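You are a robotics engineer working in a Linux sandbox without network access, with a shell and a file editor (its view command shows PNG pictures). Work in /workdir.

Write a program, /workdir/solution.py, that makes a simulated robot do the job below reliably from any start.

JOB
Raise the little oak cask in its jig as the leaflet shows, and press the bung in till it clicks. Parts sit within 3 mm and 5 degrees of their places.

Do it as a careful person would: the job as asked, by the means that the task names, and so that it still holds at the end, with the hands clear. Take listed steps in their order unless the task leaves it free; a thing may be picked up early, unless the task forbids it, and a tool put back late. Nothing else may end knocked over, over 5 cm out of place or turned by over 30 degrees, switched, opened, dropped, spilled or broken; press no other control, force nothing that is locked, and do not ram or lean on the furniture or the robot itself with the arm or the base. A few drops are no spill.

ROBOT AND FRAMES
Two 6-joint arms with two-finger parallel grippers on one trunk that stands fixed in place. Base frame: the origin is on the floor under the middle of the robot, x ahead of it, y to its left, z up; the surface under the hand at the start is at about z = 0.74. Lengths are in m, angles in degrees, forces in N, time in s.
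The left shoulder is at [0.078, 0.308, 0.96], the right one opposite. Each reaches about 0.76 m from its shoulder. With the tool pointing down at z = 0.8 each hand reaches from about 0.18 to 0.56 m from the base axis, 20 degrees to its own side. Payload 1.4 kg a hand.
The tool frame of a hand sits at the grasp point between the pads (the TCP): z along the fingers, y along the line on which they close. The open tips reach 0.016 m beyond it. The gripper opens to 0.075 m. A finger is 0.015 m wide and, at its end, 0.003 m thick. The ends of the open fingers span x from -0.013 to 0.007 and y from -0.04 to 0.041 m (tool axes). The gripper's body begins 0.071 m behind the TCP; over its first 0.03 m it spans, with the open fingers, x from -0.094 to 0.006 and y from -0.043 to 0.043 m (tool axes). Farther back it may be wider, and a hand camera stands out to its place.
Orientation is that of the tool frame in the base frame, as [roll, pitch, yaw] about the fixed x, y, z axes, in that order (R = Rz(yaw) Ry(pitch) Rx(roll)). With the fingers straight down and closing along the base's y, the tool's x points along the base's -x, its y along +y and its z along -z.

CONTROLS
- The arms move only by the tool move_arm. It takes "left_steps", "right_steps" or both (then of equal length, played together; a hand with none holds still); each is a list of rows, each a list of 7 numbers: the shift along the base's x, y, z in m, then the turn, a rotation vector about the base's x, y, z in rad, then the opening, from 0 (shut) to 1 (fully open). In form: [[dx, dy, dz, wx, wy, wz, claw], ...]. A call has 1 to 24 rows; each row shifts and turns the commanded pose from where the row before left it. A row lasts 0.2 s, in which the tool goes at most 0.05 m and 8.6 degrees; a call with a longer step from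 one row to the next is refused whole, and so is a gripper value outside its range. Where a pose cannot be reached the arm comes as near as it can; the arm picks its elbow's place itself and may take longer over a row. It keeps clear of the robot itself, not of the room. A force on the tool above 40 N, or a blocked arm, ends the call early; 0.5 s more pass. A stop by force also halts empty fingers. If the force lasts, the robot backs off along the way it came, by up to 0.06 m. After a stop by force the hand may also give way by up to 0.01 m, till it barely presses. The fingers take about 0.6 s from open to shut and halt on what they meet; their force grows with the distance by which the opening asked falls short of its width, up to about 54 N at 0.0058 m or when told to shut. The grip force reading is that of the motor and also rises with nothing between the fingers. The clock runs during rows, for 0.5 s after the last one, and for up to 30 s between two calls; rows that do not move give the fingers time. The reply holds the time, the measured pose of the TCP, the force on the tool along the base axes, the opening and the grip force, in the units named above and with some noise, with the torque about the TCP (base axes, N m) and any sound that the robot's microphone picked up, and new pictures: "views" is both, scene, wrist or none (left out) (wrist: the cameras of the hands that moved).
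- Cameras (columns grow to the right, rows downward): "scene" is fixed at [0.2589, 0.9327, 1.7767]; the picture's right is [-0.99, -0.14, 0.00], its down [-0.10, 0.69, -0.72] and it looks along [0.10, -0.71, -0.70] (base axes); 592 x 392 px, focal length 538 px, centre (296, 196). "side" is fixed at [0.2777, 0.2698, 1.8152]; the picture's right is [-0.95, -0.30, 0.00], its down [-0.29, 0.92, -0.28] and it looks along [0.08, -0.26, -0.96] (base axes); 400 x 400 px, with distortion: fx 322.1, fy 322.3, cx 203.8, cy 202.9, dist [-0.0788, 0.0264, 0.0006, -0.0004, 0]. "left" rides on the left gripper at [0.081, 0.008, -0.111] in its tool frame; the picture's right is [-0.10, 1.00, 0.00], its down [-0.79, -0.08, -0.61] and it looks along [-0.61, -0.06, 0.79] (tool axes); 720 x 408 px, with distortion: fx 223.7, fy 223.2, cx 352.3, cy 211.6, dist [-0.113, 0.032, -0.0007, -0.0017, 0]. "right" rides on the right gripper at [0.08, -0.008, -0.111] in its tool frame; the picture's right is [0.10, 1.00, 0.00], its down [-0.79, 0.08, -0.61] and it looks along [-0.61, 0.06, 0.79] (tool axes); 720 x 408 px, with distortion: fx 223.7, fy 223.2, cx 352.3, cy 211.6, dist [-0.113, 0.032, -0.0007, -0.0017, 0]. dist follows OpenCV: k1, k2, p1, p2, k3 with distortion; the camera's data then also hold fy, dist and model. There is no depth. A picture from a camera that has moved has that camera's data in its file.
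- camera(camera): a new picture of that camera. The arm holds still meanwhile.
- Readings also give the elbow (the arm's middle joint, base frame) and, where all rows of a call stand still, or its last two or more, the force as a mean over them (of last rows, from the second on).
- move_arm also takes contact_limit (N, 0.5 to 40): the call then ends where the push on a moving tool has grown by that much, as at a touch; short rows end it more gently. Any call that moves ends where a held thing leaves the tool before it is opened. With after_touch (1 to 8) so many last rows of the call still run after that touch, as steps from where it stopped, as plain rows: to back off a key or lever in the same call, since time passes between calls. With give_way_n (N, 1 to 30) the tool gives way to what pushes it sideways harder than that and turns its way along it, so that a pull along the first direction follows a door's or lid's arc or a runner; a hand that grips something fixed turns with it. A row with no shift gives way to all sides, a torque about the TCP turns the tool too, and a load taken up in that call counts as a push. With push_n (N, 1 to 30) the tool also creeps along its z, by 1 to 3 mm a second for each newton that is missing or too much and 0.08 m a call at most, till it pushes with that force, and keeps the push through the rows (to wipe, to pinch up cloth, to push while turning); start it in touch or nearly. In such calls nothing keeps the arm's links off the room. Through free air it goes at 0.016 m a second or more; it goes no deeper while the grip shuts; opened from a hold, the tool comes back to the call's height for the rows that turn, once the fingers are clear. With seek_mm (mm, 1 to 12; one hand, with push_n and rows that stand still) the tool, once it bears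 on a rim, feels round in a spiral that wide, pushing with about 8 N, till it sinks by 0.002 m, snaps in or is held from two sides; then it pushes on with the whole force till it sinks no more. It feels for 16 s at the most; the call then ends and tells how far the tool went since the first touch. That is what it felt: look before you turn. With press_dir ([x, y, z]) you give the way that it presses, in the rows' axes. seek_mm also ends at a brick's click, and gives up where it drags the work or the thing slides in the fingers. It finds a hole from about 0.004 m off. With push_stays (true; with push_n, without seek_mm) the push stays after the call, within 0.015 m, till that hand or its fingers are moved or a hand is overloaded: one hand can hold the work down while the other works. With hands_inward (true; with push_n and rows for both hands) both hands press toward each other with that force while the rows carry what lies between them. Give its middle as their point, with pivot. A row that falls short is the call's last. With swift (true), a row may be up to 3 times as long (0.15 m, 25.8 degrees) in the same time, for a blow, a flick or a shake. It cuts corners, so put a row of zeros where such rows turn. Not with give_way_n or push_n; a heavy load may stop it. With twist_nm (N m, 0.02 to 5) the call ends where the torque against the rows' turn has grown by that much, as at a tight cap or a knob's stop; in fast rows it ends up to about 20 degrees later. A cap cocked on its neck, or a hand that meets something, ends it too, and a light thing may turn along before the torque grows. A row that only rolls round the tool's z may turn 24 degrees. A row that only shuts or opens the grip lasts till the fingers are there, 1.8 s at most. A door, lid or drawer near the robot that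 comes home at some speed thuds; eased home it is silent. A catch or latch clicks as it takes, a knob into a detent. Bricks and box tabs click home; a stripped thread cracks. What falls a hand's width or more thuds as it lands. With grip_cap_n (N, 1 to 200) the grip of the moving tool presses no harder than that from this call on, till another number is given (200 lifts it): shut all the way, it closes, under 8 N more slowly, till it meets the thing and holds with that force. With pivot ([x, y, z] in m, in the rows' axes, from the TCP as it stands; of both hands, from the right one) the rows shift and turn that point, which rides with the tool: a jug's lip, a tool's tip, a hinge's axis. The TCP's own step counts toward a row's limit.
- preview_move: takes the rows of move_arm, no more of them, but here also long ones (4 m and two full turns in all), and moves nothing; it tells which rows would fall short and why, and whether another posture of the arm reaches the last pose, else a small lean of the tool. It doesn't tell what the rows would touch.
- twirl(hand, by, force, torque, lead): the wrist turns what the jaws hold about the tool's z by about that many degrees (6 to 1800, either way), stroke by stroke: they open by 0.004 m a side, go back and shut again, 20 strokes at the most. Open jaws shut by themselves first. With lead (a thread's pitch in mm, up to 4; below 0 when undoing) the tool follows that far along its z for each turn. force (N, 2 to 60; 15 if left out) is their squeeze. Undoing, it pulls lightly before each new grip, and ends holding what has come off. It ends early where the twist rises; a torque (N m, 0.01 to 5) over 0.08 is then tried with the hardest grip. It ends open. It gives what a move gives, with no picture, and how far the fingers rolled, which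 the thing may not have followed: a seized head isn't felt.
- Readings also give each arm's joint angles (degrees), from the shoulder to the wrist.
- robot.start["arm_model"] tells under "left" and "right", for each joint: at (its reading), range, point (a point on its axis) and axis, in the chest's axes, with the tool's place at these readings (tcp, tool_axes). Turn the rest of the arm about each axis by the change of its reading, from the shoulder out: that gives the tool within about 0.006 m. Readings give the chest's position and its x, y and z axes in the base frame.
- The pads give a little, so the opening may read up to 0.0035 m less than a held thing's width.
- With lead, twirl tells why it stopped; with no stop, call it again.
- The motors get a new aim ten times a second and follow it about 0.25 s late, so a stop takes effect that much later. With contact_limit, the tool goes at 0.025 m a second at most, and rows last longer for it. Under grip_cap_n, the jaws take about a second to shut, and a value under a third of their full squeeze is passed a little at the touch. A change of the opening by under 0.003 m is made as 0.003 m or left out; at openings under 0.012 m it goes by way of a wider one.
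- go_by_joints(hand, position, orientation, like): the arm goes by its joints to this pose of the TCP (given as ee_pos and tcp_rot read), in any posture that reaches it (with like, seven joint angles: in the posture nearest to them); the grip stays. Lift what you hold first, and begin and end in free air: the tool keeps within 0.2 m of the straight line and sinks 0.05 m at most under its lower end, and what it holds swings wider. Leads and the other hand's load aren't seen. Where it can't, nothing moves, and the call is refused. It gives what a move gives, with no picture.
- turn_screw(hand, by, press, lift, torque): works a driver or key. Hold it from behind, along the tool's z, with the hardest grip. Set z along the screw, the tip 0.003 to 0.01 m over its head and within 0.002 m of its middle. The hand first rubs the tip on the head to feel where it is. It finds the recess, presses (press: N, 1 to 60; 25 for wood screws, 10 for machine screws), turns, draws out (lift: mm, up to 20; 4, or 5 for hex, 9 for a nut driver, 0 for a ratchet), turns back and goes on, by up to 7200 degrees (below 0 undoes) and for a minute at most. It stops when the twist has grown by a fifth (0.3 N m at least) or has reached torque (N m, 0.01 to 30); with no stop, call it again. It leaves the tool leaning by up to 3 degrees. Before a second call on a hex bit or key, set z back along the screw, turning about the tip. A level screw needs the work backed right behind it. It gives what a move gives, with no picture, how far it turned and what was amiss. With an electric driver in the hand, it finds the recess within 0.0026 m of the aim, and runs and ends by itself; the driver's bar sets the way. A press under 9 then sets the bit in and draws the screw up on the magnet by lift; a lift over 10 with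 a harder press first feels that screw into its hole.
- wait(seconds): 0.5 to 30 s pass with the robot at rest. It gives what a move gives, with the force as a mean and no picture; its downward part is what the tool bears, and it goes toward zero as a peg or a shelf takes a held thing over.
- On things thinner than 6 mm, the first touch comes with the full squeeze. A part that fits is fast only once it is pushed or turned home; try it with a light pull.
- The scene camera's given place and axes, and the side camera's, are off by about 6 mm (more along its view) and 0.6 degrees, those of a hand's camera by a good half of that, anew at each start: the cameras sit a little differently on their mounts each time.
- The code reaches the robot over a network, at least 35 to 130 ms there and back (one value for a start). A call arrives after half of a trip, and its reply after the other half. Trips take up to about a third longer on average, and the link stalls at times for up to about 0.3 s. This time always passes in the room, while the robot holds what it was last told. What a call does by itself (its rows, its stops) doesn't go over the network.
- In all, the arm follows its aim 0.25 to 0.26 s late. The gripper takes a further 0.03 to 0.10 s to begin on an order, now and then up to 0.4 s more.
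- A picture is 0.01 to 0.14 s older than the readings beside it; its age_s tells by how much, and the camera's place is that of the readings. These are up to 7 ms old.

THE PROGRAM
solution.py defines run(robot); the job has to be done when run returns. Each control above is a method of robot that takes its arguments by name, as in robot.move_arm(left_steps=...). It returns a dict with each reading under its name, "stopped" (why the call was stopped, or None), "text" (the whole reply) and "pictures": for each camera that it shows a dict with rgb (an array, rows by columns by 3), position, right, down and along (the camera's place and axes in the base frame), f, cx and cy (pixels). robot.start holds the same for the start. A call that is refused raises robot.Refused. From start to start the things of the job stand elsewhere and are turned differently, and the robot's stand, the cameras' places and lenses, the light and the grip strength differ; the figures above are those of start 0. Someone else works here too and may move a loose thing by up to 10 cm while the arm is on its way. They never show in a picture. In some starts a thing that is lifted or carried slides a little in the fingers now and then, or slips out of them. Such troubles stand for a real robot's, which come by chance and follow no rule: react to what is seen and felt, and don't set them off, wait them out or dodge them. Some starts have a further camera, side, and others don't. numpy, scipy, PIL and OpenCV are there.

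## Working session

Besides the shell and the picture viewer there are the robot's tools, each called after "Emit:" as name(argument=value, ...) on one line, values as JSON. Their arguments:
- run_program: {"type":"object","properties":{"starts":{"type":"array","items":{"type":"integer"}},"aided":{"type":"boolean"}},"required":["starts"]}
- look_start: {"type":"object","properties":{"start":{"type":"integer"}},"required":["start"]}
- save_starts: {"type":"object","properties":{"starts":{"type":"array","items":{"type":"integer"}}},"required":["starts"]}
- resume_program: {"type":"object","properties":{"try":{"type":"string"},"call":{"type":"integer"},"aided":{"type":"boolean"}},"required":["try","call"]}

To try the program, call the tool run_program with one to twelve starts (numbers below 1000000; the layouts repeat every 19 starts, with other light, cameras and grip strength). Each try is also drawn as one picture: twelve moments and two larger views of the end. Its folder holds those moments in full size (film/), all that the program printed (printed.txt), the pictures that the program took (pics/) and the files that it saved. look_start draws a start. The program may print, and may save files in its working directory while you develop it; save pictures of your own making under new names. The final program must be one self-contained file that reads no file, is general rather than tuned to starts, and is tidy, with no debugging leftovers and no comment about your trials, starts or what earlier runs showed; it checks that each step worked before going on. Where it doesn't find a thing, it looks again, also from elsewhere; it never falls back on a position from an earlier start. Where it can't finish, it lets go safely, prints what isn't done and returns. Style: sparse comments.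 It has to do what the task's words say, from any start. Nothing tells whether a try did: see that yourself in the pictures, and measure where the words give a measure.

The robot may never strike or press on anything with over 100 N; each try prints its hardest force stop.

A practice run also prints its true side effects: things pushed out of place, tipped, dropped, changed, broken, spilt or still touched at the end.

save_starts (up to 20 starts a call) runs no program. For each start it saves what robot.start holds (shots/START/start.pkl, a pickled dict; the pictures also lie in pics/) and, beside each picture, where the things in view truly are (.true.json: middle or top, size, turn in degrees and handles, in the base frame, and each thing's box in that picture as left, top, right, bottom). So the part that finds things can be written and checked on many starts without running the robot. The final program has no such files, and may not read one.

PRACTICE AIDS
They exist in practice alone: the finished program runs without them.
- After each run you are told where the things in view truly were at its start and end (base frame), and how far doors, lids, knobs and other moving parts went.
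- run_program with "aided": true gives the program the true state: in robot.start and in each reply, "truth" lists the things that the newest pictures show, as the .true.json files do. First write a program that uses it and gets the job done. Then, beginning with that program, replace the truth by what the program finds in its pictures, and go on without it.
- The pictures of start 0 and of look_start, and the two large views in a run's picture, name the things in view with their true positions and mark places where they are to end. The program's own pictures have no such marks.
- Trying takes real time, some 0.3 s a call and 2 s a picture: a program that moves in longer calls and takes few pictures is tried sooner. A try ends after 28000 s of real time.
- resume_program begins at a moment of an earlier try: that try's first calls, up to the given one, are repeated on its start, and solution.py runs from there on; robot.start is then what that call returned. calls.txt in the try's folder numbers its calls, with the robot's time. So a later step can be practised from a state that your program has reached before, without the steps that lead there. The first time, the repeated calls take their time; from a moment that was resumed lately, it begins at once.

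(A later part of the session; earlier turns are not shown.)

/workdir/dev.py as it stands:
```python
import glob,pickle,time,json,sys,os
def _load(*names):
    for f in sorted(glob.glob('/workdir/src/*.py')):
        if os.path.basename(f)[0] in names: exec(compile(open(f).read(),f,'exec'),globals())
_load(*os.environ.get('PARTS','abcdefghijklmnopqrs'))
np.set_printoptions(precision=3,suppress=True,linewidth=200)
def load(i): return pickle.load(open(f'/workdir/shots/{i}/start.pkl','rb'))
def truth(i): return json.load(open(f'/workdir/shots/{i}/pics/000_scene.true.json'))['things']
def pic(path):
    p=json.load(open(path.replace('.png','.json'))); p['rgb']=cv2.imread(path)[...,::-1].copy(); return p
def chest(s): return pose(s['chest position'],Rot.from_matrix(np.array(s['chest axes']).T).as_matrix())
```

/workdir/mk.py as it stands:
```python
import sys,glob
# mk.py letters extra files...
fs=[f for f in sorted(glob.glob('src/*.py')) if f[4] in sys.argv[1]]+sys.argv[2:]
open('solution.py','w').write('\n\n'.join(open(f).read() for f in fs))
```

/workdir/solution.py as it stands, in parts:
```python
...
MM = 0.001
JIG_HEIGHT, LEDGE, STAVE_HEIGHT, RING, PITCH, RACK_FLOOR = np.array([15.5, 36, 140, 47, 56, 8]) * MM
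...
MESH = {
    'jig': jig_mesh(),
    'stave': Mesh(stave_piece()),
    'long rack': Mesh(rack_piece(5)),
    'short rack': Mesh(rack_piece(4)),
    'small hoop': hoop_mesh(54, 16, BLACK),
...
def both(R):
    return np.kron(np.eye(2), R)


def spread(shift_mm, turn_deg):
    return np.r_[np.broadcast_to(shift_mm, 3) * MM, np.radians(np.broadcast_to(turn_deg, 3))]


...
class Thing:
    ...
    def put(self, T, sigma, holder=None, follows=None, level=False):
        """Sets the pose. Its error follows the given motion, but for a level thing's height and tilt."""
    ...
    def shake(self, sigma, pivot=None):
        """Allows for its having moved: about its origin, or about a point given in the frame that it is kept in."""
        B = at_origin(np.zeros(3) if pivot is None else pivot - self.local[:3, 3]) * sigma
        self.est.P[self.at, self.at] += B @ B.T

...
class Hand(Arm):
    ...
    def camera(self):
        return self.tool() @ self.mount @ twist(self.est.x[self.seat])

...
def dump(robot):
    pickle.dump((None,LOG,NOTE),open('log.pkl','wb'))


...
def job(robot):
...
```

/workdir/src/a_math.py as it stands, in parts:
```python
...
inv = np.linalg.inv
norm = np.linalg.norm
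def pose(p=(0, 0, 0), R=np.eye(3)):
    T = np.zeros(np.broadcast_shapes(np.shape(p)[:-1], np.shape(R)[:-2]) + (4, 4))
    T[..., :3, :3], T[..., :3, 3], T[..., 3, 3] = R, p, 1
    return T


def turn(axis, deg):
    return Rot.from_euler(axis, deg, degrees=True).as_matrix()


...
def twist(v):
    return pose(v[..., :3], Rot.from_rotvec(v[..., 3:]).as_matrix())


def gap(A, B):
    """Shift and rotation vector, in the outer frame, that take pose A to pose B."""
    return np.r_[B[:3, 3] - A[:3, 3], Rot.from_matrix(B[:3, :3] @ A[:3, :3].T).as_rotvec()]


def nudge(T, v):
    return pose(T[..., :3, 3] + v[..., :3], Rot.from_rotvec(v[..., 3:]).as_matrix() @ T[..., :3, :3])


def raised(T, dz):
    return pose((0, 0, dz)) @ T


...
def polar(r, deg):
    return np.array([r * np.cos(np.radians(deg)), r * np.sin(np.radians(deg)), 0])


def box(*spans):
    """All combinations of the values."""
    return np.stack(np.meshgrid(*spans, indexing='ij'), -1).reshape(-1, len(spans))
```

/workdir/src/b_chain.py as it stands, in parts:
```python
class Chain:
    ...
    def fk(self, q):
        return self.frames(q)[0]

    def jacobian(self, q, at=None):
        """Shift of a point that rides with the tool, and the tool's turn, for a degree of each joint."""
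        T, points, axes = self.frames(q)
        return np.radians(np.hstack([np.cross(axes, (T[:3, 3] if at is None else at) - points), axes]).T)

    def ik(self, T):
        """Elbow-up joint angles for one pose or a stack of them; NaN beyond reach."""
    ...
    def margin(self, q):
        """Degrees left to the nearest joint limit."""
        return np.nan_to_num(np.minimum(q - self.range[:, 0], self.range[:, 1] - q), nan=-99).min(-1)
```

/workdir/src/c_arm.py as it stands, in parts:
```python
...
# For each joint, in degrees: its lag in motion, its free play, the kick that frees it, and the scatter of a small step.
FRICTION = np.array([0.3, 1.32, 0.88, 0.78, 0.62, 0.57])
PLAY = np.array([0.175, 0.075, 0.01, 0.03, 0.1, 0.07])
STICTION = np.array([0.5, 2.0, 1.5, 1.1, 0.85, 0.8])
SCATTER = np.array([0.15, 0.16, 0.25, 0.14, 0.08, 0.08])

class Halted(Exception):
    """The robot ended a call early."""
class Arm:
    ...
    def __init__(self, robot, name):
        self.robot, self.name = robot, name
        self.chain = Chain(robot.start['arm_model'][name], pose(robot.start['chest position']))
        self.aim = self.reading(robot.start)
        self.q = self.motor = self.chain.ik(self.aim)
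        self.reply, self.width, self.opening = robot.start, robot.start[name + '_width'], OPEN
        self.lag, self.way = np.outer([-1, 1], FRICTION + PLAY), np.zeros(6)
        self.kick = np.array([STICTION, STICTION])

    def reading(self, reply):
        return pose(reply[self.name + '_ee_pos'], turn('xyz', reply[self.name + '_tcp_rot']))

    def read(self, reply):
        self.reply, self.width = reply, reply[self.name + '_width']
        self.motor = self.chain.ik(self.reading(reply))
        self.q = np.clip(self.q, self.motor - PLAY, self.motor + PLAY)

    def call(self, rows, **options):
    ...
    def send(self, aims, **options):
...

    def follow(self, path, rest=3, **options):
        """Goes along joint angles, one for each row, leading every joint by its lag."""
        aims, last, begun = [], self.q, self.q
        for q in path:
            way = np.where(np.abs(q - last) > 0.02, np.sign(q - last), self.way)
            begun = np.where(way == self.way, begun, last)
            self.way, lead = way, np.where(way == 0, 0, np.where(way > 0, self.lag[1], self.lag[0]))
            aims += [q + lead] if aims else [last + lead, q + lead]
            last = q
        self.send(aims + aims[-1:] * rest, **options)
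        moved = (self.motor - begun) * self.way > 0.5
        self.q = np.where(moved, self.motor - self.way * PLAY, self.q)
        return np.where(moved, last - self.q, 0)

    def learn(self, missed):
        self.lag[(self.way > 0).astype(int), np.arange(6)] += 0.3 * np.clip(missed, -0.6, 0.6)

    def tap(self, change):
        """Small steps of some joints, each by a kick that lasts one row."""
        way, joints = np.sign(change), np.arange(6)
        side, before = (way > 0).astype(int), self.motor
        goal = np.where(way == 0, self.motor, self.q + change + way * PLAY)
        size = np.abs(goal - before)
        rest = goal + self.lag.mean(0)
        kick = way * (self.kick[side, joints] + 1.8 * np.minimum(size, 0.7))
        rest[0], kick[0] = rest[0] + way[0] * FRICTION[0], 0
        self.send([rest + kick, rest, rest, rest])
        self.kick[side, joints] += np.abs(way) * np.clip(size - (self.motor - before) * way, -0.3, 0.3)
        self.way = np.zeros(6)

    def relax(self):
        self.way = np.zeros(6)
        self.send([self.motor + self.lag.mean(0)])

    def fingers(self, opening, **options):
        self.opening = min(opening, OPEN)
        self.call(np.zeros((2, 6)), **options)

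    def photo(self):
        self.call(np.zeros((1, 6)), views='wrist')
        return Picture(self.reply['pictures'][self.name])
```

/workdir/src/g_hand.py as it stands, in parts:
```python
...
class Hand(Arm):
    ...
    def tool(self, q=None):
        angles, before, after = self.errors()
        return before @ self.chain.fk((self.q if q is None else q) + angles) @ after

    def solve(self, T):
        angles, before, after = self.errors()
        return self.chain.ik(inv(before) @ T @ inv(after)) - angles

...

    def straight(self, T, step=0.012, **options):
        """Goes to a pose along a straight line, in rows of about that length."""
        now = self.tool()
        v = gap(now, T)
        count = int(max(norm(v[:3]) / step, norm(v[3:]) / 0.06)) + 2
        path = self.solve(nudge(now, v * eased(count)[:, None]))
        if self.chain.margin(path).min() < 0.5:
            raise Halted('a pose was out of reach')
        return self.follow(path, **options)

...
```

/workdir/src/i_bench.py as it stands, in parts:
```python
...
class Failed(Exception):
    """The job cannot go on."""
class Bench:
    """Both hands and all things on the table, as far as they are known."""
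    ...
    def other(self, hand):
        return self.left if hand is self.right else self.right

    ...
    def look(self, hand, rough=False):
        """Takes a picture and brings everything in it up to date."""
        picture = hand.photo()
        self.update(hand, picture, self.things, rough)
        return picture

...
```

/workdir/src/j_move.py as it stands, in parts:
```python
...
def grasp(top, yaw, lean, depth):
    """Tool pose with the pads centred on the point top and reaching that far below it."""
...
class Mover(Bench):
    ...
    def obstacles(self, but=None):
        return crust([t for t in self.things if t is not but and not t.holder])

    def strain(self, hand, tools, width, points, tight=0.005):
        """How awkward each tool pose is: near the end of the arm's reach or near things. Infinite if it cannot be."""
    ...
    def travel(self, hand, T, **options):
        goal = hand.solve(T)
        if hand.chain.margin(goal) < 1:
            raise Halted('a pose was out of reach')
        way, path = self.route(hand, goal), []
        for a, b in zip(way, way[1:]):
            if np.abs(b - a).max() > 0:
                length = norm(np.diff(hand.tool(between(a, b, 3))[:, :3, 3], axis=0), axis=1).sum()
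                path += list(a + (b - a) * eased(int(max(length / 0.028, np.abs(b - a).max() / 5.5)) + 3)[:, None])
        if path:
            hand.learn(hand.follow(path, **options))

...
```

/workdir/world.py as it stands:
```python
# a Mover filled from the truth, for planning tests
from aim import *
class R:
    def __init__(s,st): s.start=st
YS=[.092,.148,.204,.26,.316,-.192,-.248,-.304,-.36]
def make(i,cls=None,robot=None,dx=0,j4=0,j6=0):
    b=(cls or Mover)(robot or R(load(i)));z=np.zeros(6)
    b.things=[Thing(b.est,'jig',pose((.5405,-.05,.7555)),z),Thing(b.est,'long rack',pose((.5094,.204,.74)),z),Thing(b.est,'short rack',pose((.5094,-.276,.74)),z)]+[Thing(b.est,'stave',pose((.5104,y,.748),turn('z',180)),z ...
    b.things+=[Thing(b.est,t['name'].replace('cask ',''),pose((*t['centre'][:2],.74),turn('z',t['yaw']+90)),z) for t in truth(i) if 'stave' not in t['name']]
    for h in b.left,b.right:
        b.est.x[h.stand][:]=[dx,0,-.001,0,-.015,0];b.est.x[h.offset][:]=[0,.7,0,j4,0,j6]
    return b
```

```bash
cd /workdir && export OMP_NUM_THREADS=1 && python3 - <<'E'
import re
def sub(f,a,b):
    s=open(f).read();assert s.count(a)==1,(f,a,s.count(a));open(f,'w').write(s.replace(a,b))
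sub('src/c_arm.py','''        self.motor = self.chain.ik(self.reading(reply))
        self.q = np.clip(self.q, self.motor - PLAY, self.motor + PLAY)
''','''        before, self.motor = self.motor, self.chain.ik(self.reading(reply))
        moved = np.where(np.abs(self.motor - before) > 0.08, self.motor - before, 0)
        self.q = self.motor + np.clip(self.q - before - moved, -PLAY, PLAY)
''')
sub('src/c_arm.py','SCATTER = np.array([0.15, 0.16, 0.25, 0.14, 0.08, 0.08])','SCATTER = np.array([0.1, 0.1, 0.14, 0.08, 0.05, 0.05])')
s=open('src/g_hand.py').read()
i=s.index('    def straight(')
s=s[:i]+'''    def through(self, *poses, step=0.008, **options):
        """Goes along straight lines from pose to pose, in rows of about that length."""
        path = []
        for a, b in zip((self.tool(),) + poses, poses):
            v = gap(a, b)
            path += list(self.solve(nudge(a, v * eased(int(max(norm(v[:3]) / step, norm(v[3:]) / 0.04)) + 2)[:, None])))
        if self.chain.margin(np.array(path)).min() < 0.3:
            raise Halted('a pose was out of reach')
        return self.follow(path, **options)

    def trim(self, goal, weights, at=np.eye(4), tries=6):
        """Taps the joints till the weighted miss of a frame that rides with the tool is below one.

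        Returns the number of taps.
        """
        choices = (np.arange(1, 64)[:, None] >> np.arange(6)) & 1
        for taps in range(tries):
            miss = weights @ gap(self.tool() @ at, goal)
            J = weights @ self.chain.jacobian(self.q, (self.chain.fk(self.q) @ at)[:3, 3])
            A = J * choices[:, None]
            steps = np.linalg.solve(A.transpose(0, 2, 1) @ A + 0.2 * np.eye(6), (miss @ A)[..., None])[..., 0]
            scatter = choices * (SCATTER + 0.15 * np.abs(steps)) * norm(J, axis=0)
            left = norm(miss - steps @ J.T, axis=1)
            cost = np.where(left < 0.75 * norm(miss), left ** 2 + 0.5 * (scatter ** 2).sum(1), np.inf)
            if norm(miss) < 1 or cost.min() == np.inf:
                return taps
            step = steps[cost.argmin()] * choices[cost.argmin()]
            self.tap(step / max(np.abs(step).max() / 2, 1))
        return tries

    def dip(self, at, depth):
        """The motion that lowers a frame by the shoulder joint alone, and that joint's turn."""
        v = self.chain.jacobian(self.q, (self.chain.fk(self.q) @ at)[:3, 3])[:, 1]
        return v * -depth / v[2], np.eye(6)[1] * -depth / v[2]


def eased(count):
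    t = np.linspace(0, 1, count + 1)[1:]
    return 0.5 * t + 0.5 * t * t * (3 - 2 * t)
'''
open('src/g_hand.py','w').write(s)
E
ls runs/009_start3/pics | head; head -5 runs/009_start3/calls.txt; python3 - <<'E'
from dev import *
for i in range(19): print(i,[(t['name'][:7],round(t['yaw'])) for t in truth(i) if t['name'] in('cask bottom','cask head','bung')],[t['centre'][:2] for t in truth(i) if t['name'] in('bung',)],[t['centre'][:2] for t in truth(i) if 'hoop' in t['name']])
E
```

```text
000_left.json
000_left.png
000_right.json
000_right.png
000_scene.json
000_scene.png
000_side.json
000_side.png
005_right.json
005_right.png
1 3.8 s move_arm
2 6.6 s move_arm
3 9.3 s move_arm
4 10.3 s move_arm
5 13.2 s move_arm
0 [('cask bo', -98), ('cask he', -84), ('bung', -58)] [[0.482, -0.475]] [[0.384, 0.156], [0.415, -0.259], [0.423, 0.306], [0.386, -0.436]]
1 [('cask bo', -98), ('cask he', -78), ('bung', -101)] [[0.509, -0.461]] [[0.401, 0.142], [0.409, -0.262], [0.391, 0.283], [0.412, -0.411]]
2 [('cask bo', -89), ('cask he', -85), ('bung', -103)] [[0.487, -0.412]] [[0.39, 0.142], [0.413, -0.252], [0.384, 0.313], [0.378, -0.415]]
3 [('cask bo', -89), ('cask he', -94), ('bung', -57)] [[0.591, -0.471]] [[0.41, 0.145], [0.382, -0.25], [0.421, 0.335], [0.382, -0.393]]
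4 [('cask bo', -91), ('cask he', -85), ('bung', -104)] [[0.631, -0.431]] [[0.392, 0.148], [0.413, -0.262], [0.402, 0.294], [0.423, -0.421]]
5 [('cask bo', -87), ('cask he', -90), ('bung', -107)] [[0.481, -0.413]] [[0.415, 0.14], [0.408, -0.242], [0.381, 0.295], [0.376, -0.389]]
6 [('cask bo', -95), ('cask he', -85), ('bung', -112)] [[0.507, -0.443]] [[0.418, 0.153], [0.416, -0.256], [0.418, 0.288], [0.396, -0.433]]
7 [('cask bo', -94), ('cask he', -90), ('bung', -72)] [[0.523, -0.454]] [[0.416, 0.178], [0.373, -0.261], [0.395, 0.323], [0.385, -0.417]]
8 [('cask bo', -85), ('cask he', -82), ('bung', -76)] [[0.521, -0.479]] [[0.398, 0.167], [0.394, -0.239], [0.395, 0.339], [0.404, -0.379]]
9 [('cask bo', -89), ('cask he', -90), ('bung', -100)] [[0.49, -0.464]] [[0.423, 0.141], [0.41, -0.257], [0.403, 0.316], [0.378, -0.44]]
10 [('cask bo', -90), ('cask he', -84), ('bung', -96)] [[0.521, -0.416]] [[0.386, 0.148], [0.378, -0.252], [0.406, 0.324], [0.402, -0.388]]
11 [('cask bo', -99), ('cask he', -93), ('bung', -70)] [[0.563, -0.369]] [[0.369, 0.142], [0.41, -0.251], [0.397, 0.298], [0.409, -0.425]]
12 [('cask bo', -67), ('cask he', -90), ('bung', -89)] [[0.595, -0.442]] [[0.426, 0.154], [0.395, -0.259], [0.385, 0.292], [0.383, -0.414]]
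13 [('cask bo', -115), ('cask he', -84), ('bung', -92)] [[0.541, -0.464]] [[0.393, 0.171], [0.406, -0.252], [0.388, 0.315], [0.411, -0.451]]
14 [('cask bo', -89), ('cask he', -91), ('bung', -115)] [[0.516, -0.446]] [[0.39, 0.143], [0.395, -0.261], [0.387, 0.342], [0.417, -0.431]]
15 [('cask bo', -94), ('cask he', -100), ('bung', -91)] [[0.534, -0.457]] [[0.368, 0.131], [0.398, -0.25], [0.401, 0.293], [0.406, -0.427]]
16 [('cask bo', -95), ('cask he', -78), ('bung', -112)] [[0.502, -0.473]] [[0.407, 0.151], [0.415, -0.249], [0.401, 0.306], [0.386, -0.4]]
17 [('cask bo', -89), ('cask he', -81), ('bung', -82)] [[0.554, -0.337]] [[0.415, 0.154], [0.38, -0.252], [0.405, 0.315], [0.404, -0.429]]
18 [('cask bo', -78), ('cask he', -85), ('bung', -130)] [[0.551, -0.473]] [[0.399, 0.152], [0.407, -0.263], [0.399, 0.323], [0.406, -0.418]]
```

```bash
cd /workdir && export OMP_NUM_THREADS=1 && python3 - <<'E'
def sub(f,a,b):
    s=open(f).read();assert s.count(a)==1,(f,a,s.count(a));open(f,'w').write(s.replace(a,b))
sub('src/c_arm.py','''        aims, last, begun = [], self.q, self.q
''','''        aims, last, begun, idle = [], self.q, self.q, self.lag.mean(0) + self.motor - self.q
''')
sub('src/c_arm.py','np.where(way == 0, 0, np.where(way > 0','np.where(way == 0, idle, np.where(way > 0')
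sub('src/c_arm.py','''        moved = (self.motor - begun) * self.way > 0.5
        self.q = np.where(moved, self.motor - self.way * PLAY, self.q)
''','''        moved = (self.motor - begun) * self.way > 0.5
        self.q, self.way = np.where(moved, self.motor - self.way * PLAY, self.q), np.zeros(6)
''')
sub('src/c_arm.py','''        self.kick[side, joints] += np.abs(way) * np.clip(size - (self.motor - before) * way, -0.3, 0.3)
        self.way = np.zeros(6)
''','''        self.kick[side, joints] += np.abs(way) * np.clip(size - (self.motor - before) * way, -0.3, 0.3)
''')
s=open('src/c_arm.py').read()
i,j=s.index('    def follow('),s.index('    def tap(')
s=s[:i]+'''    def follow(self, path, rest=3, learn=False, **options):
        """Goes along joint angles, one for each row, leading every joint by its lag."""
        aims, last, begun, way = [], self.q, self.q, np.zeros(6)
        idle = self.lag.mean(0) + self.motor - self.q
        for q in path:
            now = np.where(np.abs(q - last) > 0.02, np.sign(q - last), way)
            begun, way = np.where(now == way, begun, last), now
            lead = np.where(way == 0, idle, np.where(way > 0, self.lag[1], self.lag[0]))
            aims += [q + lead] if aims else [last + lead, q + lead]
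            last = q
        self.send(aims + aims[-1:] * rest, **options)
        moved = (self.motor - begun) * way > 0.5
        self.q = np.where(moved, self.motor - way * PLAY, self.q)
        if learn:
            self.lag[(way > 0).astype(int), np.arange(6)] += 0.25 * moved * np.clip(last - self.q, -0.6, 0.6)

'''+s[j:]
s=s.replace('''        self.way = np.zeros(6)
        self.send([self.motor''','''        self.send([self.motor''').replace('''        self.lag, self.way = np.outer([-1, 1], FRICTION + PLAY), np.zeros(6)
        self.kick = np.array([STICTION, STICTION])''','''        self.lag, self.kick = np.outer([-1, 1], FRICTION + PLAY), np.array([STICTION, STICTION])''').replace('[0.3, 1.32, 0.88, 0.78, 0.62, 0.57]','[0.35, 1.1, 1.0, 0.85, 0.62, 0.52]')
open('src/c_arm.py','w').write(s)
sub('src/j_move.py','hand.learn(hand.follow(path, **options))','hand.follow(path, learn=True, **options)')
E
cat > src/k_grip.py <<'E'
class Ways:
    """Ways out of a seat: for each, a few poses of the thing from seated to free, and its drawback."""

    def __init__(self, poses, drawback=0):
        self.poses, self.drawback = np.array(poses), np.zeros(len(poses)) + drawback


def level_ways(yaws, *heights):
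    return Ways([[pose((0, 0, h * MM), turn('z', yaw)) for h in (0,) + heights] for yaw in yaws])


def within(T, shift_mm, turn_deg):
    """Weights that make a miss of the given size along the axes of T count as one."""
    return both(T[:3, :3].T) / spread(shift_mm, turn_deg)[:, None]


def offset(seat, T):
    """Shift in mm and turn in degrees of a pose against its seat, along the seat's axes."""
    return gap(np.eye(4), inv(seat) @ T) / spread(1, 1)


class Hold:
    """How a kind of thing is held: the possible tool poses on it, the opening to come with, and the squeeze."""

    def __init__(self, grips, drawback, opening, width, force):
        self.grips, self.drawback = np.array(grips), np.array(drawback)
        self.opening, self.width, self.force = opening * MM, width * MM, force


class Handler(Mover):
    """Takes things up and sets them down."""

    def effort(self, hand, seat, ways, grips, opening, points):
        """For each grip, the strain of the best of the ways, and which way that is."""
        cost = self.strain(hand, (seat @ ways.poses)[:, :, None] @ grips, opening, points).max(1)
        cost += ways.drawback[:, None]
        return cost.min(0), cost.argmin(0)

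    def reach(self, hand, thing, way, grip, opening):
        """Comes over a thing with the fingers open; tells whether the thing is still there."""
        hand.opening = opening
        self.travel(hand, thing.T @ way[-1] @ grip)
        thing.shake(spread([1, 1, 0], [0, 0, 1]))
        self.look(hand)
        return thing.seen > 0.5

    def settle(self, hand, goal, tolerance, at=np.eye(4), rounds=3):
        """Looks and trims till a frame that rides with the tool is at goal()."""
        for _ in range(rounds):
            self.look(hand)
            if not hand.trim(goal(), tolerance, at):
                return
        self.look(hand)

    def take(self, hand, thing, way, grip, hold):
        """Grips the thing below the hand and lifts it along a way; tells whether the hand has it."""
        def goal():
            return thing.T @ way[0] @ grip

        hand.through(raised(goal(), 0.017))
        self.settle(hand, lambda: raised(goal(), 0.017), within(goal(), [3, 2.5, 3], 2), rounds=1)
        hand.through(goal())
        self.settle(hand, goal, within(thing.T, [1.5, 1.5, 0.8], 1.5), rounds=2)
        seat, miss = thing.T, offset(hand.tool(), goal()) * [1, 0, 1, 0, 1, 0]
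        hand.relax()
        hand.fingers(0, grip_cap_n=hold.force)
        hand.fingers(0)
        note('grip', thing.kind, miss, hand.width)
        if abs(hand.width - hold.width) > 0.0035:
            return False
        hand.held = thing
        thing.put(hand.tool() @ twist(miss * spread(1, 1)) @ inv(grip), np.zeros(6), hand)
        thing.shake(spread([1.5, 0.7, 1], [1.5, 1.5, 2]), np.zeros(3))
        hand.through(*(seat @ way[1:] @ inv(thing.local)))
        return self.holding(hand, hold)

    def holding(self, hand, hold):
        thing = hand.held
        thing.shake(spread(0.5, 1), np.zeros(3))
        self.look(hand)
        note('held', thing.kind, thing.seen, thing.shown, hand.width, gap(np.eye(4), inv(thing.local)) / spread(1, 1))
        return abs(hand.width - hold.width) < 0.0035 and thing.seen > 0.4

    def release(self, hand, opening, sigma):
        thing = hand.held
        hand.relax()
        hand.fingers(opening)
        T, motion = thing.T, thing.motion()
        hand.held = None
        thing.put(T, sigma, follows=motion)

    def enter(self, hand, goal, tolerance, lead, depth):
        """Lines the held thing up at goal(), then lowers it by the shoulder alone.

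        The shoulder moves it on an arc, which is laid so that the thing is in line after sinking by lead.
        """
        at = hand.held.local
        drift = hand.dip(at, lead)[0] * [1, 1, 0, 0, 0, 0]
        for _ in range(4):
            self.look(hand)
            if not hand.trim(nudge(goal(), -drift), tolerance, hand.held.local):
                break
        note('hover', offset(goal(), nudge(hand.held.T, drift)))
        hand.follow(hand.q + np.outer([0.33, 0.67, 1], hand.dip(at, depth)[1]))
        hand.held.shake(spread(0.2, 0.3), np.zeros(3))
        self.look(hand)
        note('dipped', offset(goal(), hand.held.T))
E
cat > src/l_job.py <<'E'
AROUND = range(0, 360, 10)
RECESS = 0.006


def pinch(radius, height, depth):
    options = box((90, -90), range(10, 51, 5))
    return Hold([grasp((radius * MM, 0, height * MM), side, lean, depth * MM) for side, lean in options],
                0.1 * ((options[:, 1] - 25) / 20) ** 2, 22, 1, 54)


def across(top, depth, opening, width, force, leans):
    options = box((90, -90), leans)
    return Hold([grasp(np.array(top) * MM, side, lean, depth * MM) for side, lean in options],
                0.1 * ((options[:, 1] - 25) / 20) ** 2, opening, width, force)


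LOW = {'small hoop': pinch(53, 16, 12), 'large hoop': pinch(58, 14, 10.5),
       'bottom': across((0, 0, 34), 11, 34, 15, 30, range(10, 51, 5))}
STAVE = across((-0.6, 0, 140), 13, 22, 8.7, 40, range(20, 55, 3))


def rack_ways():
    options = box((0, 2, 4, 5), (0, 6))
    middle = pose((0, 0, 0.025))
    return Ways([[raised(middle @ pose(R=turn('y', tilt + more * h / 55)) @ inv(middle), h * MM) for h in (0, 22, 55)]
                 for tilt, more in options], (options[:, 0] / 7) ** 2 + options[:, 1] / 200)


def slot_ways(behind, beyond):
    """Ways into a slot of the ring. The arguments say which neighbours stand already: at +y and at -y."""
    away = beyond - behind
    sides = [-1, 0, 1] if not (behind or beyond) else sorted({0, away})
    rolls = sorted({(s * a, s * b) for s in sides for a, b in ((0, 0), (0, 7), (2, 10), (4, 14))})
    tilts = [(0, 0), (0, 6)] + ([] if behind and beyond else [(-2, -6), (-3.5, -9)] if not away else [(-1.5, -4)])
    poses, drawback = [], []
    for (roll, high_roll), (tilt, high_tilt) in product(rolls, tilts):
        aside = away * (1.5 - 0.35 * 2.44 * min(tilt, 0))
        poses.append([pose(np.array(p) * MM, turn('xy', (-r, t))) for p, r, t in (
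            ((0, 0, abs(roll) * 0.24), roll, tilt),
            ((0, aside, 20), roll + 0.25 * (high_roll - roll), tilt),
            ((-1 + 5 * (behind and beyond), 3 * aside + 6 * away, 62), high_roll, high_tilt))])
        drawback.append((roll / 6) ** 2 + (tilt / 5) ** 2 + (abs(high_roll) + abs(high_tilt)) / 150)
    return Ways(poses, drawback)


class Cooper(Handler):
    def __init__(self, robot):
        super().__init__(robot)
        self.fitted, self.ring = {}, {}

    @property
    def jig(self):
        return self.all('jig')[0]

    def spare(self, kind):
        used = list(self.fitted.values()) + list(self.ring.values())
        return [thing for thing in self.all(kind) if thing not in used]

    def fetch(self, things, hold, ways_out, seat, ways_in, bias):
        """Chooses a thing, a hand and a grip that suit both the taking and the placing, and takes the thing up."""
        plans = []
        for hand in self.left, self.right:
            placing = self.effort(hand, seat, ways_in, hold.grips, hold.opening, self.obstacles())[0] + hold.drawback
            grips = hold.grips[np.isfinite(placing)]
            for thing in things if len(grips) else []:
                taking, ways = self.effort(hand, thing.T, ways_out, grips, hold.opening, self.obstacles(thing))
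                cost = taking + placing[np.isfinite(placing)] + bias(hand, thing)
                plans.append((cost.min(), hand, thing, ways_out.poses[ways[cost.argmin()]], grips[cost.argmin()]))
        cost, hand, thing, way, grip = min(plans, key=lambda plan: plan[0], default=[np.inf] * 5)
        if cost == np.inf:
            raise Failed('no way to take a part to its place')
        note('plan', cost, hand.name, thing.kind, thing.T[:3, 3], 'lean', np.degrees(np.arccos(-grip[2, 2])), offset(np.eye(4), way[0]))
        self.park(self.other(hand))
        swing = norm((way[0] @ grip - pose(R=way[0][:3, :3]) @ grip)[:3, 3]) * 5.6
        if not self.reach(hand, thing, way, grip, hold.opening + 2 * swing):
            raise Failed('moved')
        if not self.take(hand, thing, way, grip, hold):
            raise Failed('not held')
        return hand

    def bring(self, hand, hold, seat, ways):
        """Carries the held thing to the mouth of the best way into its seat, and returns that way."""
        thing = hand.held
        cost, best = self.effort(hand, seat(), ways, inv(thing.local)[None], hold.opening, self.obstacles())
        way = ways.poses[best[0]]
        note('way', cost, *[offset(np.eye(4), T) for T in way])
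        self.travel(hand, seat() @ way[-1] @ inv(thing.local))
        if not self.holding(hand, hold):
            raise Failed('lost')
        return way

    def lay(self, name, kind, height, yaws, hover, top, lead, depth, tolerance):
        """Lays a hoop or the bottom in the jig."""
        def seat():
            return self.jig.T @ pose((0, 0, height))

        hold, ways = LOW[kind], level_ways(yaws, hover, top)
        hand = self.fetch(self.spare(kind), hold, level_ways(yaws, 20, 45), seat(), ways, lambda h, t: h is self.right)
        thing = hand.held
        way = self.bring(hand, hold, seat, ways)
        hand.through(seat() @ way[1] @ inv(thing.local))
        self.enter(hand, lambda: seat() @ way[1], within(seat(), [tolerance, tolerance, 1.5], 1.2), lead * MM, depth * MM)
        hand.through(raised(seat(), -0.003) @ way[0] @ inv(thing.local))
        thing.shake(spread(0.5, 1), np.zeros(3))
        self.look(hand)
        note('down', offset(seat() @ way[0], thing.T))
        self.release(hand, hold.opening, spread(1.5, 1.5))
        hand.through(raised(hand.tool(), 0.03 + top * MM / 2))
        self.look(hand)
        note('laid', thing.seen, offset(seat() @ way[0], thing.T))
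        self.fitted[name] = thing

    def slot(self, azimuth):
        return self.jig.T @ pose(polar(RING, azimuth), turn('z', azimuth))

    def stand(self, azimuth):
        def seat():
            return self.slot(azimuth)

        def groove():
            shift = np.mean([offset(seat(), self.fitted[name].T)[0] + RING / MM for name in ('foot hoop', 'bottom')])
            return seat() @ pose(((shift - 0.5) * MM, 0, 0))

        ways = slot_ways(*((azimuth + step) % 360 in self.ring for step in (40, -40)))
        hand = self.fetch(self.spare('stave'), STAVE, rack_ways(), seat(), ways, lambda h, t: 0)
        thing = hand.held
        way = self.bring(hand, STAVE, seat, ways)
        hand.through(groove() @ way[1] @ inv(thing.local))
        self.enter(hand, lambda: groove() @ way[1], within(seat(), [0.5, 1.2, 1.2], [1.2, 1, 1.5]), 0.005, 0.013)
        if offset(seat(), thing.T)[2] > 12:
            raise Failed('stuck')
        hand.through(raised(groove(), -0.002) @ way[0] @ inv(thing.local))
        thing.shake(spread(0.3, 0.5), np.zeros(3))
        self.look(hand)
        note('down', offset(seat(), thing.T))
        self.release(hand, STAVE.opening, spread([0.7, 0.7, 1], 2))
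        hand.through(raised(hand.tool(), 0.02))
        self.look(hand)
        note('stood', azimuth, thing.seen, offset(seat(), thing.T))
        self.ring[azimuth] = thing

    def steps(self):
        yield self.survey, ()
        yield self.lay, ('foot hoop', 'small hoop', 0, AROUND, 41, 62, 5, 10, 1.5)
        yield self.lay, ('bottom', 'bottom', -RECESS, (0, 180), 11, 35, 6, 11, 0.6)
        yield self.lay, ('waist hoop', 'large hoop', LEDGE, AROUND, 14, 30, 8, 12, 1.2)
        for azimuth in 20, 60, 340, 300, 260, 100, 220, 140, 180:
            yield self.stand, (azimuth,)
E
sed -i '1i from itertools import product\n' src/a_math.py
cat > exp/devrun.py <<'E'
import pickle,time,sys,types,traceback,os
np.set_printoptions(precision=1,suppress=True,linewidth=250)
LOG=[];NOTE=[];SHOTS=[];BASE=[0]
RESUME=None;UNTIL=99
def note(*a):
    NOTE.append((BASE[0]+len(LOG),)+a);open('notes.txt','a').write(' '.join([str(BASE[0]+len(LOG))]+['%.4g'%v if isinstance(v,float) else str(v) for v in a])+'\n')
def logged(robot):
    def wrap_(f):
        def g(**k):
            r=f(**k);LOG.append((k,{a:b for a,b in r.items() if a not in('pictures','text')}));return r
        return g
    robot.move_arm=wrap_(robot.move_arm)
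_update=Bench.update
def update(self,hand,picture,things,rough=False):
    _update(self,hand,picture,things,rough)
    SHOTS.append((BASE[0]+len(LOG),hand.name,hand.camera(),hand.tool(),hand.width,[(t.kind,t.T,t.seen,t.shown,bool(t.holder)) for t in things]))
Bench.update=update
class Un(pickle.Unpickler):
    def find_class(s,m,n): return globals()[n] if n in globals() and m.split('.')[0] not in('numpy','builtins','scipy') else super().find_class(m,n)
    def persistent_load(s,k): return s.robot if k=='robot' else s.robot.start if k=='reply' else MESH[k]
def save(job,robot,name):
    if not hasattr(sys.modules.get(__name__),'Cooper'): sys.modules[__name__]=types.SimpleNamespace(**globals())
    class P(pickle.Pickler):
        def persistent_id(s,o):
            if o is robot: return 'robot'
            if o is job.left.reply or o is job.right.reply: return 'reply'
            if isinstance(o,Mesh): return next((k for k,m in MESH.items() if m is o),None)
    P(open(name,'wb')).dump((BASE[0]+len(LOG),job))
def run(robot):
    logged(robot);first=0
    if RESUME:
        u=Un(open(f'/workdir/runs/{RESUME[0]}/state{RESUME[1]}.pkl','rb'));u.robot=robot;BASE[0],job=u.load();first=RESUME[1]
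    else: job=Cooper(robot)
    try:
        for k,(f,a) in enumerate(job.steps()):
            if first<=k<UNTIL:
                save(job,robot,f'state{k}.pkl');note('STEP',k,a[:1],round(time.process_time()));f(*a)
            elif k==UNTIL: save(job,robot,f'state{k}.pkl');note('STEP',k)
    except Exception as e:
        note('FAIL',traceback.format_exc()[-700:]);print(k,repr(e))
    finally: pickle.dump((SHOTS,LOG,NOTE),open('log.pkl','wb'))
E
cat > go.sh <<'E'
#!/bin/bash
# go.sh [UNTIL] [run step]
python3 mk.py abcdefghijklmnopq exp/devrun.py
[ -n "$1" ] && sed -i "s/UNTIL=99/UNTIL=$1/" solution.py
[ -n "$2" ] && sed -i "s/RESUME=None/RESUME=('$2',$3)/" solution.py && grep "STEP $3\b" runs/$2/notes.txt
python3 -c "import ast;ast.parse(open('solution.py').read())"
E
chmod +x go.sh
echo 'def note(*a): print(*a)' >> dev.py
cat > t7.py <<'E'
from world import *
np.set_printoptions(precision=1)
class Dry(Cooper):
    def park(s,h): pass
    def reach(s,hand,thing,way,grip,opening): s.plan=(hand,thing,way,grip);print('   opening %.0f'%(opening*1e3),hand.solve(thing.T@way@grip).round(0).tolist());return True
    def take(s,*a): return True
def note(*a): print(*['%.2f'%v if isinstance(v,float) else (v*1e3 if isinstance(v,np.ndarray) and len(v)==3 else v) for v in a])
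import dev;dev.note=note
for dx,j4,j6 in eval(sys.argv[1]):
    print('=====',dx);b=make(0,Dry,dx=dx,j4=j4,j6=j6)
    for f,a in list(b.steps())[1:]:
        t=time.time()
        if f==b.lay:
            name,kind,height,yaws,hover,top=a[:6];seat=b.jig.T@pose((0,0,height));ways=level_ways(yaws,hover,top);hold=LOW[kind]
            b.fetch(b.spare(kind),hold,level_ways(yaws,20,45),seat,ways,lambda h,t:h is b.right);b.fitted[name]=b.plan[1]
        else:
            az=a[0];seat=b.slot(az);hold=STAVE;ways=slot_ways(*((az+s)%360 in b.ring for s in(40,-40)))
            try: b.fetch(b.spare('stave'),STAVE,rack_ways(),seat,ways,lambda h,t:0)
            except Failed: print('FAILED',az);continue
            b.ring[az]=b.plan[1]
        hand,thing,way,grip=b.plan;c,k=b.effort(hand,seat,ways,grip[None],hold.opening,b.obstacles(thing));w=ways.poses[k[0]]
        print('   ->',a[0],c,[offset(np.eye(4),T)[3:].round(0).tolist() for T in w],hand.solve(seat@w@grip)[:,2].round(0),round(time.time()-t,1))
        thing.put(seat@(w[0] if f==b.lay else np.eye(4)),np.zeros(6))
E
python3 t7.py "[(0,0,0),(-.022,-5.6,0)]"
```

```text
===== 0
plan 0.06 left small hoop [384. 156. 740.] lean 30.00 [   0.    0.    0.   -0.   -0. -140.]
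   opening 22 [[32.0, 23.0, 137.0, -10.0, 88.0, -3.0], [32.0, 19.0, 136.0, -5.0, 88.0, -3.0], [32.0, 14.0, 135.0, 1.0, 88.0, -3.0]]
   -> foot hoop [0.] [[-0.0, -0.0, -160.0], [-0.0, -0.0, -160.0], [-0.0, -0.0, -160.0]] [60. 56. 53.] 1.0
plan 0.59 left bottom [376.  26. 740.] lean 45.00 [  0.   0.   0.   0.   0. 180.]
   opening 34 [[29.0, 35.0, 113.0, 12.0, 48.0, -61.0], [29.0, 32.0, 112.0, 15.0, 48.0, -61.0], [29.0, 29.0, 111.0, 20.0, 48.0, -61.0]]
   -> bottom [0.4] [[0.0, 0.0, 180.0], [0.0, 0.0, 180.0], [0.0, 0.0, 180.0]] [46. 45. 42.] 0.1
plan 0.10 left large hoop [423. 306. 740.] lean 25.00 [   0.    0.    0.   -0.   -0. -100.]
   opening 22 [[8.0, 26.0, 129.0, -1.0, 90.0, -1.0], [8.0, 23.0, 128.0, 4.0, 90.0, -1.0], [8.0, 19.0, 127.0, 10.0, 90.0, -1.0]]
   -> waist hoop [0.] [[-0.0, -0.0, -160.0], [-0.0, -0.0, -160.0], [-0.0, -0.0, -160.0]] [46. 44. 40.] 0.9
plan 0.61 left stave [510.4 316.  748. ] lean 44.00 [-0.9  0.   0.   0.   2.   0. ]
   opening 32 [[9.0, 45.0, 66.0, 76.0, 133.0, 103.0], [9.0, 41.0, 68.0, 76.0, 134.0, 103.0], [10.0, 35.0, 71.0, 76.0, 134.0, 104.0]]
   -> 20 [0.2] [[-2.0, 0.0, 0.0], [-4.0, 0.0, 0.0], [-10.0, 0.0, 0.0]] [38. 42. 54.] 0.2
plan 0.34 left stave [510.4 260.  748. ] lean 32.00 [-0.9  0.   0.   0.   2.   0. ]
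   opening 32 [[12.0, 45.0, 62.0, 78.0, 121.0, 104.0], [12.0, 41.0, 65.0, 78.0, 122.0, 105.0], [13.0, 35.0, 67.0, 78.0, 123.0, 105.0]]
   -> 60 [0.1] [[0.0, 0.0, 0.0], [-2.0, 0.0, 0.0], [-7.0, 0.0, 0.0]] [35. 42. 60.] 0.3
plan 0.24 right stave [ 510.4 -360.   748. ] lean 38.00 [0. 0. 0. 0. 0. 0.]
   opening 22 [[1.0, 44.0, 66.0, 71.0, 128.0, 92.0], [1.0, 39.0, 69.0, 71.0, 128.0, 92.0], [2.0, 33.0, 71.0, 71.0, 128.0, 92.0]]
   -> 340 [0.1] [[0.0, 0.0, 0.0], [2.0, 0.0, 0.0], [7.0, 0.0, 0.0]] [40. 41. 49.] 0.2
plan 0.11 right stave [ 510.4 -304.   748. ] lean 29.00 [0. 0. 0. 0. 0. 0.]
   opening 22 [[5.0, 45.0, 62.0, 76.0, 119.0, 96.0], [5.0, 40.0, 65.0, 75.0, 119.0, 96.0], [6.0, 34.0, 68.0, 75.0, 119.0, 96.0]]
   -> 300 [0.] [[0.0, 0.0, 0.0], [0.0, 0.0, 0.0], [0.0, 0.0, 0.0]] [58. 55. 48.] 0.2
plan 0.19 right stave [ 510.4 -248.   748. ] lean 20.00 [0. 0. 0. 0. 0. 0.]
   opening 22 [[9.0, 46.0, 59.0, 78.0, 110.0, 99.0], [9.0, 41.0, 62.0, 78.0, 110.0, 100.0], [9.0, 35.0, 65.0, 77.0, 111.0, 100.0]]
   -> 260 [0.] [[0.0, 0.0, 0.0], [0.0, 0.0, 0.0], [0.0, 6.0, 0.0]] [48. 42. 49.] 0.4
plan 0.11 right stave [ 510.4 -192.   748. ] lean 32.00 [0. 0. 0. 0. 0. 0.]
   opening 22 [[7.0, 42.0, 67.0, 67.0, 58.0, -82.0], [7.0, 38.0, 69.0, 66.0, 58.0, -82.0], [7.0, 32.0, 72.0, 66.0, 59.0, -82.0]]
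   -> 100 [0.] [[0.0, 0.0, 0.0], [0.0, 0.0, 0.0], [0.0, 0.0, 0.0]] [56. 52. 44.] 0.4
plan 0.08 left stave [510.4  92.  748. ] lean 35.00 [0. 0. 0. 0. 0. 0.]
   opening 22 [[18.0, 45.0, 63.0, 60.0, 57.0, -69.0], [18.0, 45.0, 58.0, 65.0, 57.0, -69.0], [18.0, 46.0, 49.0, 73.0, 57.0, -69.0]]
   -> 220 [0.] [[0.0, 0.0, 0.0], [0.0, 0.0, 0.0], [0.0, 0.0, 0.0]] [51. 47. 38.] 0.4
FAILED 140
plan 0.17 left stave [510.4 148.  748. ] lean 35.00 [0. 0. 0. 0. 0. 0.]
   opening 22 [[11.0, 43.0, 67.0, 63.0, 56.0, -76.0], [11.0, 42.0, 62.0, 67.0, 56.0, -76.0], [11.0, 43.0, 54.0, 75.0, 56.0, -76.0]]
   -> 180 [0.1] [[0.0, 0.0, 0.0], [2.0, 0.0, 0.0], [7.0, 0.0, 0.0]] [39. 39. 43.] 0.3
===== -0.022
plan 0.06 left small hoop [384. 156. 740.] lean 30.00 [   0.    0.    0.   -0.   -0. -130.]
   opening 22 [[31.0, 27.0, 130.0, -1.0, 92.0, 5.0], [31.0, 23.0, 129.0, 3.0, 92.0, 5.0], [31.0, 19.0, 128.0, 9.0, 92.0, 5.0]]
   -> foot hoop [0.] [[-0.0, -0.0, -160.0], [-0.0, -0.0, -160.0], [-0.0, -0.0, -160.0]] [48. 43. 39.] 0.8
plan 1.52 right bottom [376.  26. 740.] lean 40.00 [  0.   0.   0.   0.   0. 180.]
   opening 34 [[37.0, 38.0, 107.0, 9.0, 63.0, -37.0], [37.0, 36.0, 106.0, 13.0, 63.0, -37.0], [37.0, 32.0, 104.0, 18.0, 63.0, -37.0]]
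   -> bottom [0.4] [[0.0, 0.0, 180.0], [0.0, 0.0, 180.0], [0.0, 0.0, 180.0]] [46. 45. 42.] 0.0
plan 0.11 left large hoop [423. 306. 740.] lean 30.00 [   0.    0.    0.   -0.   -0. -100.]
   opening 22 [[8.0, 28.0, 129.0, -1.0, 89.0, -1.0], [8.0, 24.0, 128.0, 3.0, 89.0, -1.0], [8.0, 20.0, 127.0, 9.0, 89.0, -1.0]]
   -> waist hoop [0.] [[-0.0, -0.0, -160.0], [-0.0, -0.0, -160.0], [-0.0, -0.0, -160.0]] [47. 45. 42.] 0.8
plan 1.87 left stave [510.4 316.  748. ] lean 44.00 [-2.2  0.   0.1  0.   5.   0. ]
   opening 46 [[9.0, 46.0, 64.0, 79.0, 134.0, 103.0], [9.0, 42.0, 67.0, 79.0, 134.0, 103.0], [10.0, 36.0, 70.0, 78.0, 135.0, 103.0]]
   -> 20 [1.] [[-2.0, -3.0, -0.0], [-4.0, -3.0, -0.0], [-10.0, -9.0, -1.0]] [32. 37. 63.] 0.1
plan 0.70 right stave [510.4  92.  748. ] lean 53.00 [0. 0. 0. 0. 0. 0.]
   opening 22 [[31.0, 64.0, 37.0, 50.0, 46.0, -45.0], [31.0, 59.0, 42.0, 48.0, 48.0, -45.0], [32.0, 53.0, 46.0, 47.0, 50.0, -46.0]]
   -> 60 [0.4] [[-2.0, -1.0, -0.0], [-4.0, -1.0, -0.0], [-10.0, -4.0, -0.0]] [36. 36. 51.] 0.2
plan 0.49 right stave [ 510.4 -360.   748. ] lean 44.00 [-0.9  0.   0.   0.   2.   0. ]
   opening 32 [[3.0, 48.0, 61.0, 78.0, 134.0, 95.0], [3.0, 43.0, 64.0, 77.0, 134.0, 95.0], [4.0, 37.0, 67.0, 77.0, 134.0, 95.0]]
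   -> 340 [0.1] [[0.0, 0.0, 0.0], [2.0, 0.0, 0.0], [7.0, 0.0, 0.0]] [37. 38. 48.] 0.1
plan 0.48 right stave [ 510.4 -304.   748. ] lean 32.00 [-1.7  0.   0.1  0.   4.   0. ]
   opening 42 [[6.0, 44.0, 63.0, 78.0, 122.0, 97.0], [6.0, 40.0, 66.0, 77.0, 122.0, 98.0], [7.0, 34.0, 69.0, 77.0, 123.0, 98.0]]
   -> 300 [0.] [[0.0, 0.0, 0.0], [0.0, 0.0, 0.0], [0.0, 0.0, 0.0]] [54. 50. 43.] 0.2
plan 0.33 left stave [510.4 204.  748. ] lean 47.00 [0. 0. 0. 0. 0. 0.]
   opening 22 [[0.0, 50.0, 58.0, 77.0, 43.0, -90.0], [0.0, 45.0, 61.0, 76.0, 43.0, -90.0], [0.0, 39.0, 65.0, 76.0, 43.0, -90.0]]
   -> 260 [0.1] [[0.0, 0.0, 0.0], [2.0, 0.0, 0.0], [7.0, 0.0, 0.0]] [40. 44. 59.] 0.3
plan 0.13 right stave [ 510.4 -192.   748. ] lean 35.00 [0. 0. 0. 0. 0. 0.]
   opening 22 [[5.0, 49.0, 56.0, 77.0, 55.0, -83.0], [6.0, 44.0, 60.0, 76.0, 55.0, -83.0], [6.0, 38.0, 63.0, 75.0, 56.0, -83.0]]
   -> 100 [0.] [[0.0, 0.0, 0.0], [0.0, 0.0, 0.0], [0.0, 0.0, 0.0]] [53. 49. 41.] 0.3
plan 0.17 left stave [510.4 148.  748. ] lean 41.00 [0. 0. 0. 0. 0. 0.]
   opening 22 [[9.0, 48.0, 59.0, 71.0, 49.0, -79.0], [9.0, 44.0, 62.0, 70.0, 50.0, -78.0], [9.0, 38.0, 65.0, 69.0, 50.0, -78.0]]
   -> 220 [0.] [[0.0, 0.0, 0.0], [0.0, 0.0, 0.0], [0.0, 0.0, 0.0]] [56. 53. 47.] 0.2
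plan 0.19 right stave [ 510.4 -248.   748. ] lean 29.00 [-0.9  0.   0.   0.   2.   0. ]
   opening 32 [[1.0, 46.0, 61.0, 77.0, 61.0, -89.0], [1.0, 41.0, 64.0, 76.0, 61.0, -89.0], [1.0, 35.0, 67.0, 75.0, 61.0, -89.0]]
   -> 140 [0.] [[0.0, 0.0, 0.0], [0.0, 0.0, 0.0], [0.0, 0.0, 0.0]] [57. 53. 45.] 0.2
plan 0.66 left stave [510.4 260.  748. ] lean 44.00 [-1.7  0.   0.1  0.   4.   0. ]
   opening 42 [[-6.0, 46.0, 65.0, 77.0, 46.0, -98.0], [-6.0, 41.0, 67.0, 76.0, 46.0, -98.0], [-6.0, 35.0, 70.0, 76.0, 45.0, -99.0]]
   -> 180 [0.1] [[0.0, 0.0, 0.0], [0.0, 0.0, 0.0], [0.0, 6.0, 0.0]] [43. 36. 52.] 0.1
```

```bash
cd /workdir && export OMP_NUM_THREADS=1 && ./go.sh 6
```

```text
(no output)
```

Emit:
run_program(starts=[3], aided=true)

```text
start 3: the program ran to its end; ended at 185 s after 82 calls; force stops 0; side effects: cask bottom is still touched; picture: runs/012_start3/film.png
truly, at the start (base frame, m): small hoop middle [0.41, 0.145, 0.748], turned -92.0 degrees; large hoop middle [0.382, -0.25, 0.747], turned -89.0 degrees; large hoop middle [0.421, 0.335, 0.747], turned -93.0 degrees; small hoop middle [0.382, -0.393, 0.748], turned -103.0 degrees; cask bottom middle [0.402, 0.03, 0.757], turned -89.0 degrees; oak stave middle [0.508, 0.092, 0.818], turned -90.0 degrees; oak stave middle [0.508, 0.148, 0.818], turned -90.0 degrees; oak stave middle [0.508, 0.204, 0.818], turned -90.0 degrees; oak stave middle [0.508, 0.26, 0.818], turned -90.0 degrees; oak stave middle [0.508, 0.316, 0.818], turned -90.0 degrees; oak stave middle [0.508, -0.192, 0.818], turned -90.0 degrees; oak stave middle [0.508, -0.248, 0.818], turned -90.0 degrees; oak stave middle [0.508, -0.304, 0.818], turned -90.0 degrees; oak stave middle [0.508, -0.36, 0.818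], turned -90.0 degrees; cask head middle [0.401, -0.101, 0.754], turned -94.0 degrees; bung middle [0.591, -0.471, 0.754], turned -57.0 degrees
truly, at the end (base frame, m): small hoop middle [0.541, -0.05, 0.764], turned -133.0 degrees; large hoop middle [0.382, -0.25, 0.747], turned -89.0 degrees; large hoop middle [0.421, 0.335, 0.747], turned -93.0 degrees; small hoop middle [0.382, -0.393, 0.748], turned -103.0 degrees; cask bottom middle [0.401, 0.03, 0.799], turned -89.0 degrees; oak stave middle [0.508, 0.092, 0.818], turned -90.0 degrees; oak stave middle [0.508, 0.148, 0.818], turned -90.0 degrees; oak stave middle [0.508, 0.204, 0.818], turned -90.0 degrees; oak stave middle [0.508, 0.26, 0.818], turned -90.0 degrees; oak stave middle [0.508, 0.316, 0.818], turned -90.0 degrees; oak stave middle [0.508, -0.192, 0.818], turned -90.0 degrees; oak stave middle [0.508, -0.248, 0.818], turned -90.0 degrees; oak stave middle [0.508, -0.304, 0.818], turned -90.0 degrees; oak stave middle [0.508, -0.36, 0.818], turned -90.0 degrees; cask head middle [0.401, -0.101, 0.754], turned -94.0 degrees; bung middle [0.591, -0.471, 0.754], turned -57.0 degrees
2 Halted('no clear way')
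```

```bash
cd /workdir && cat runs/012*/notes.txt
```

```text
0 STEP 0 () 1
28 STEP 1 ('foot hoop',) 34
28 plan 0.05589 left small hoop [0.4 0.1 0.7] lean 30 [   0.    0.    0.   -0.   -0. -120.]
39 grip small hoop [-0.2  0.  -0.2 -0.  -0.1 -0. ] 0.0012
41 held small hoop 0.7281 334 0.0012 [  52.8   -3.9   19.5 -109.5  110.7   30.2]
41 way [0.] [   0.    0.    0.   -0.   -0. -160.] [   0.    0.   41.   -0.   -0. -160.] [   0.    0.   62.   -0.   -0. -160.]
44 held small hoop 0.6468 338 0.0012 [  52.6   -3.9   19.2 -109.2  110.9   31.2]
56 hover [-0.5 -0.1  0.5  0.5  0.2 -0.1]
58 dipped [  0.6  -2.  -10.8  -0.4  -0.5  -0. ]
60 down [ 0.5 -2.   0.9 -0.2 -0.5  0.5]
64 laid 0.5335 [ 0.2 -1.8  0.8  0.1 -0.7  0.8]
64 STEP 2 ('bottom',) 43
64 plan 0.597 left bottom [0.4 0.  0.7] lean 45 [  0.   0.   0.   0.   0. 180.]
80 grip bottom [ 0.1  0.   0.4  0.  -0.2 -0. ] 0.015
82 held bottom 0.6545 202 0.015 [   0.2   -5.4   40.2 -101.8  100.9   41.8]
82 way [0.6] [  0.   0.   0.   0.   0. 180.] [  0.   0.  11.   0.   0. 180.] [  0.   0.  35.   0.   0. 180.]
82 FAIL ):
  File "solution.py", line 1377, in run
    save(job,robot,f'state{k}.pkl');note('STEP',k,a[:1],round(time.process_time()));f(*a)
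                                                                                    ~^^^^
  File "solution.py", line 1290, in lay
    way = self.bring(hand, hold, seat, ways)
  File "solution.py", line 1277, in bring
    self.travel(hand, seat() @ way[-1] @ inv(thing.local))
    ~~~~~~~~~~~^^^^^^^^^^^^^^^^^^^^^^^^^^^^^^^^^^^^^^^^^^^
  File "solution.py", line 1043, in travel
    way, path = self.route(hand, goal), []
                ~~~~~~~~~~^^^^^^^^^^^^
  File "solution.py", line 1037, in route
    raise Halted('no clear way')
<run_path>.Halted: no clear way
```

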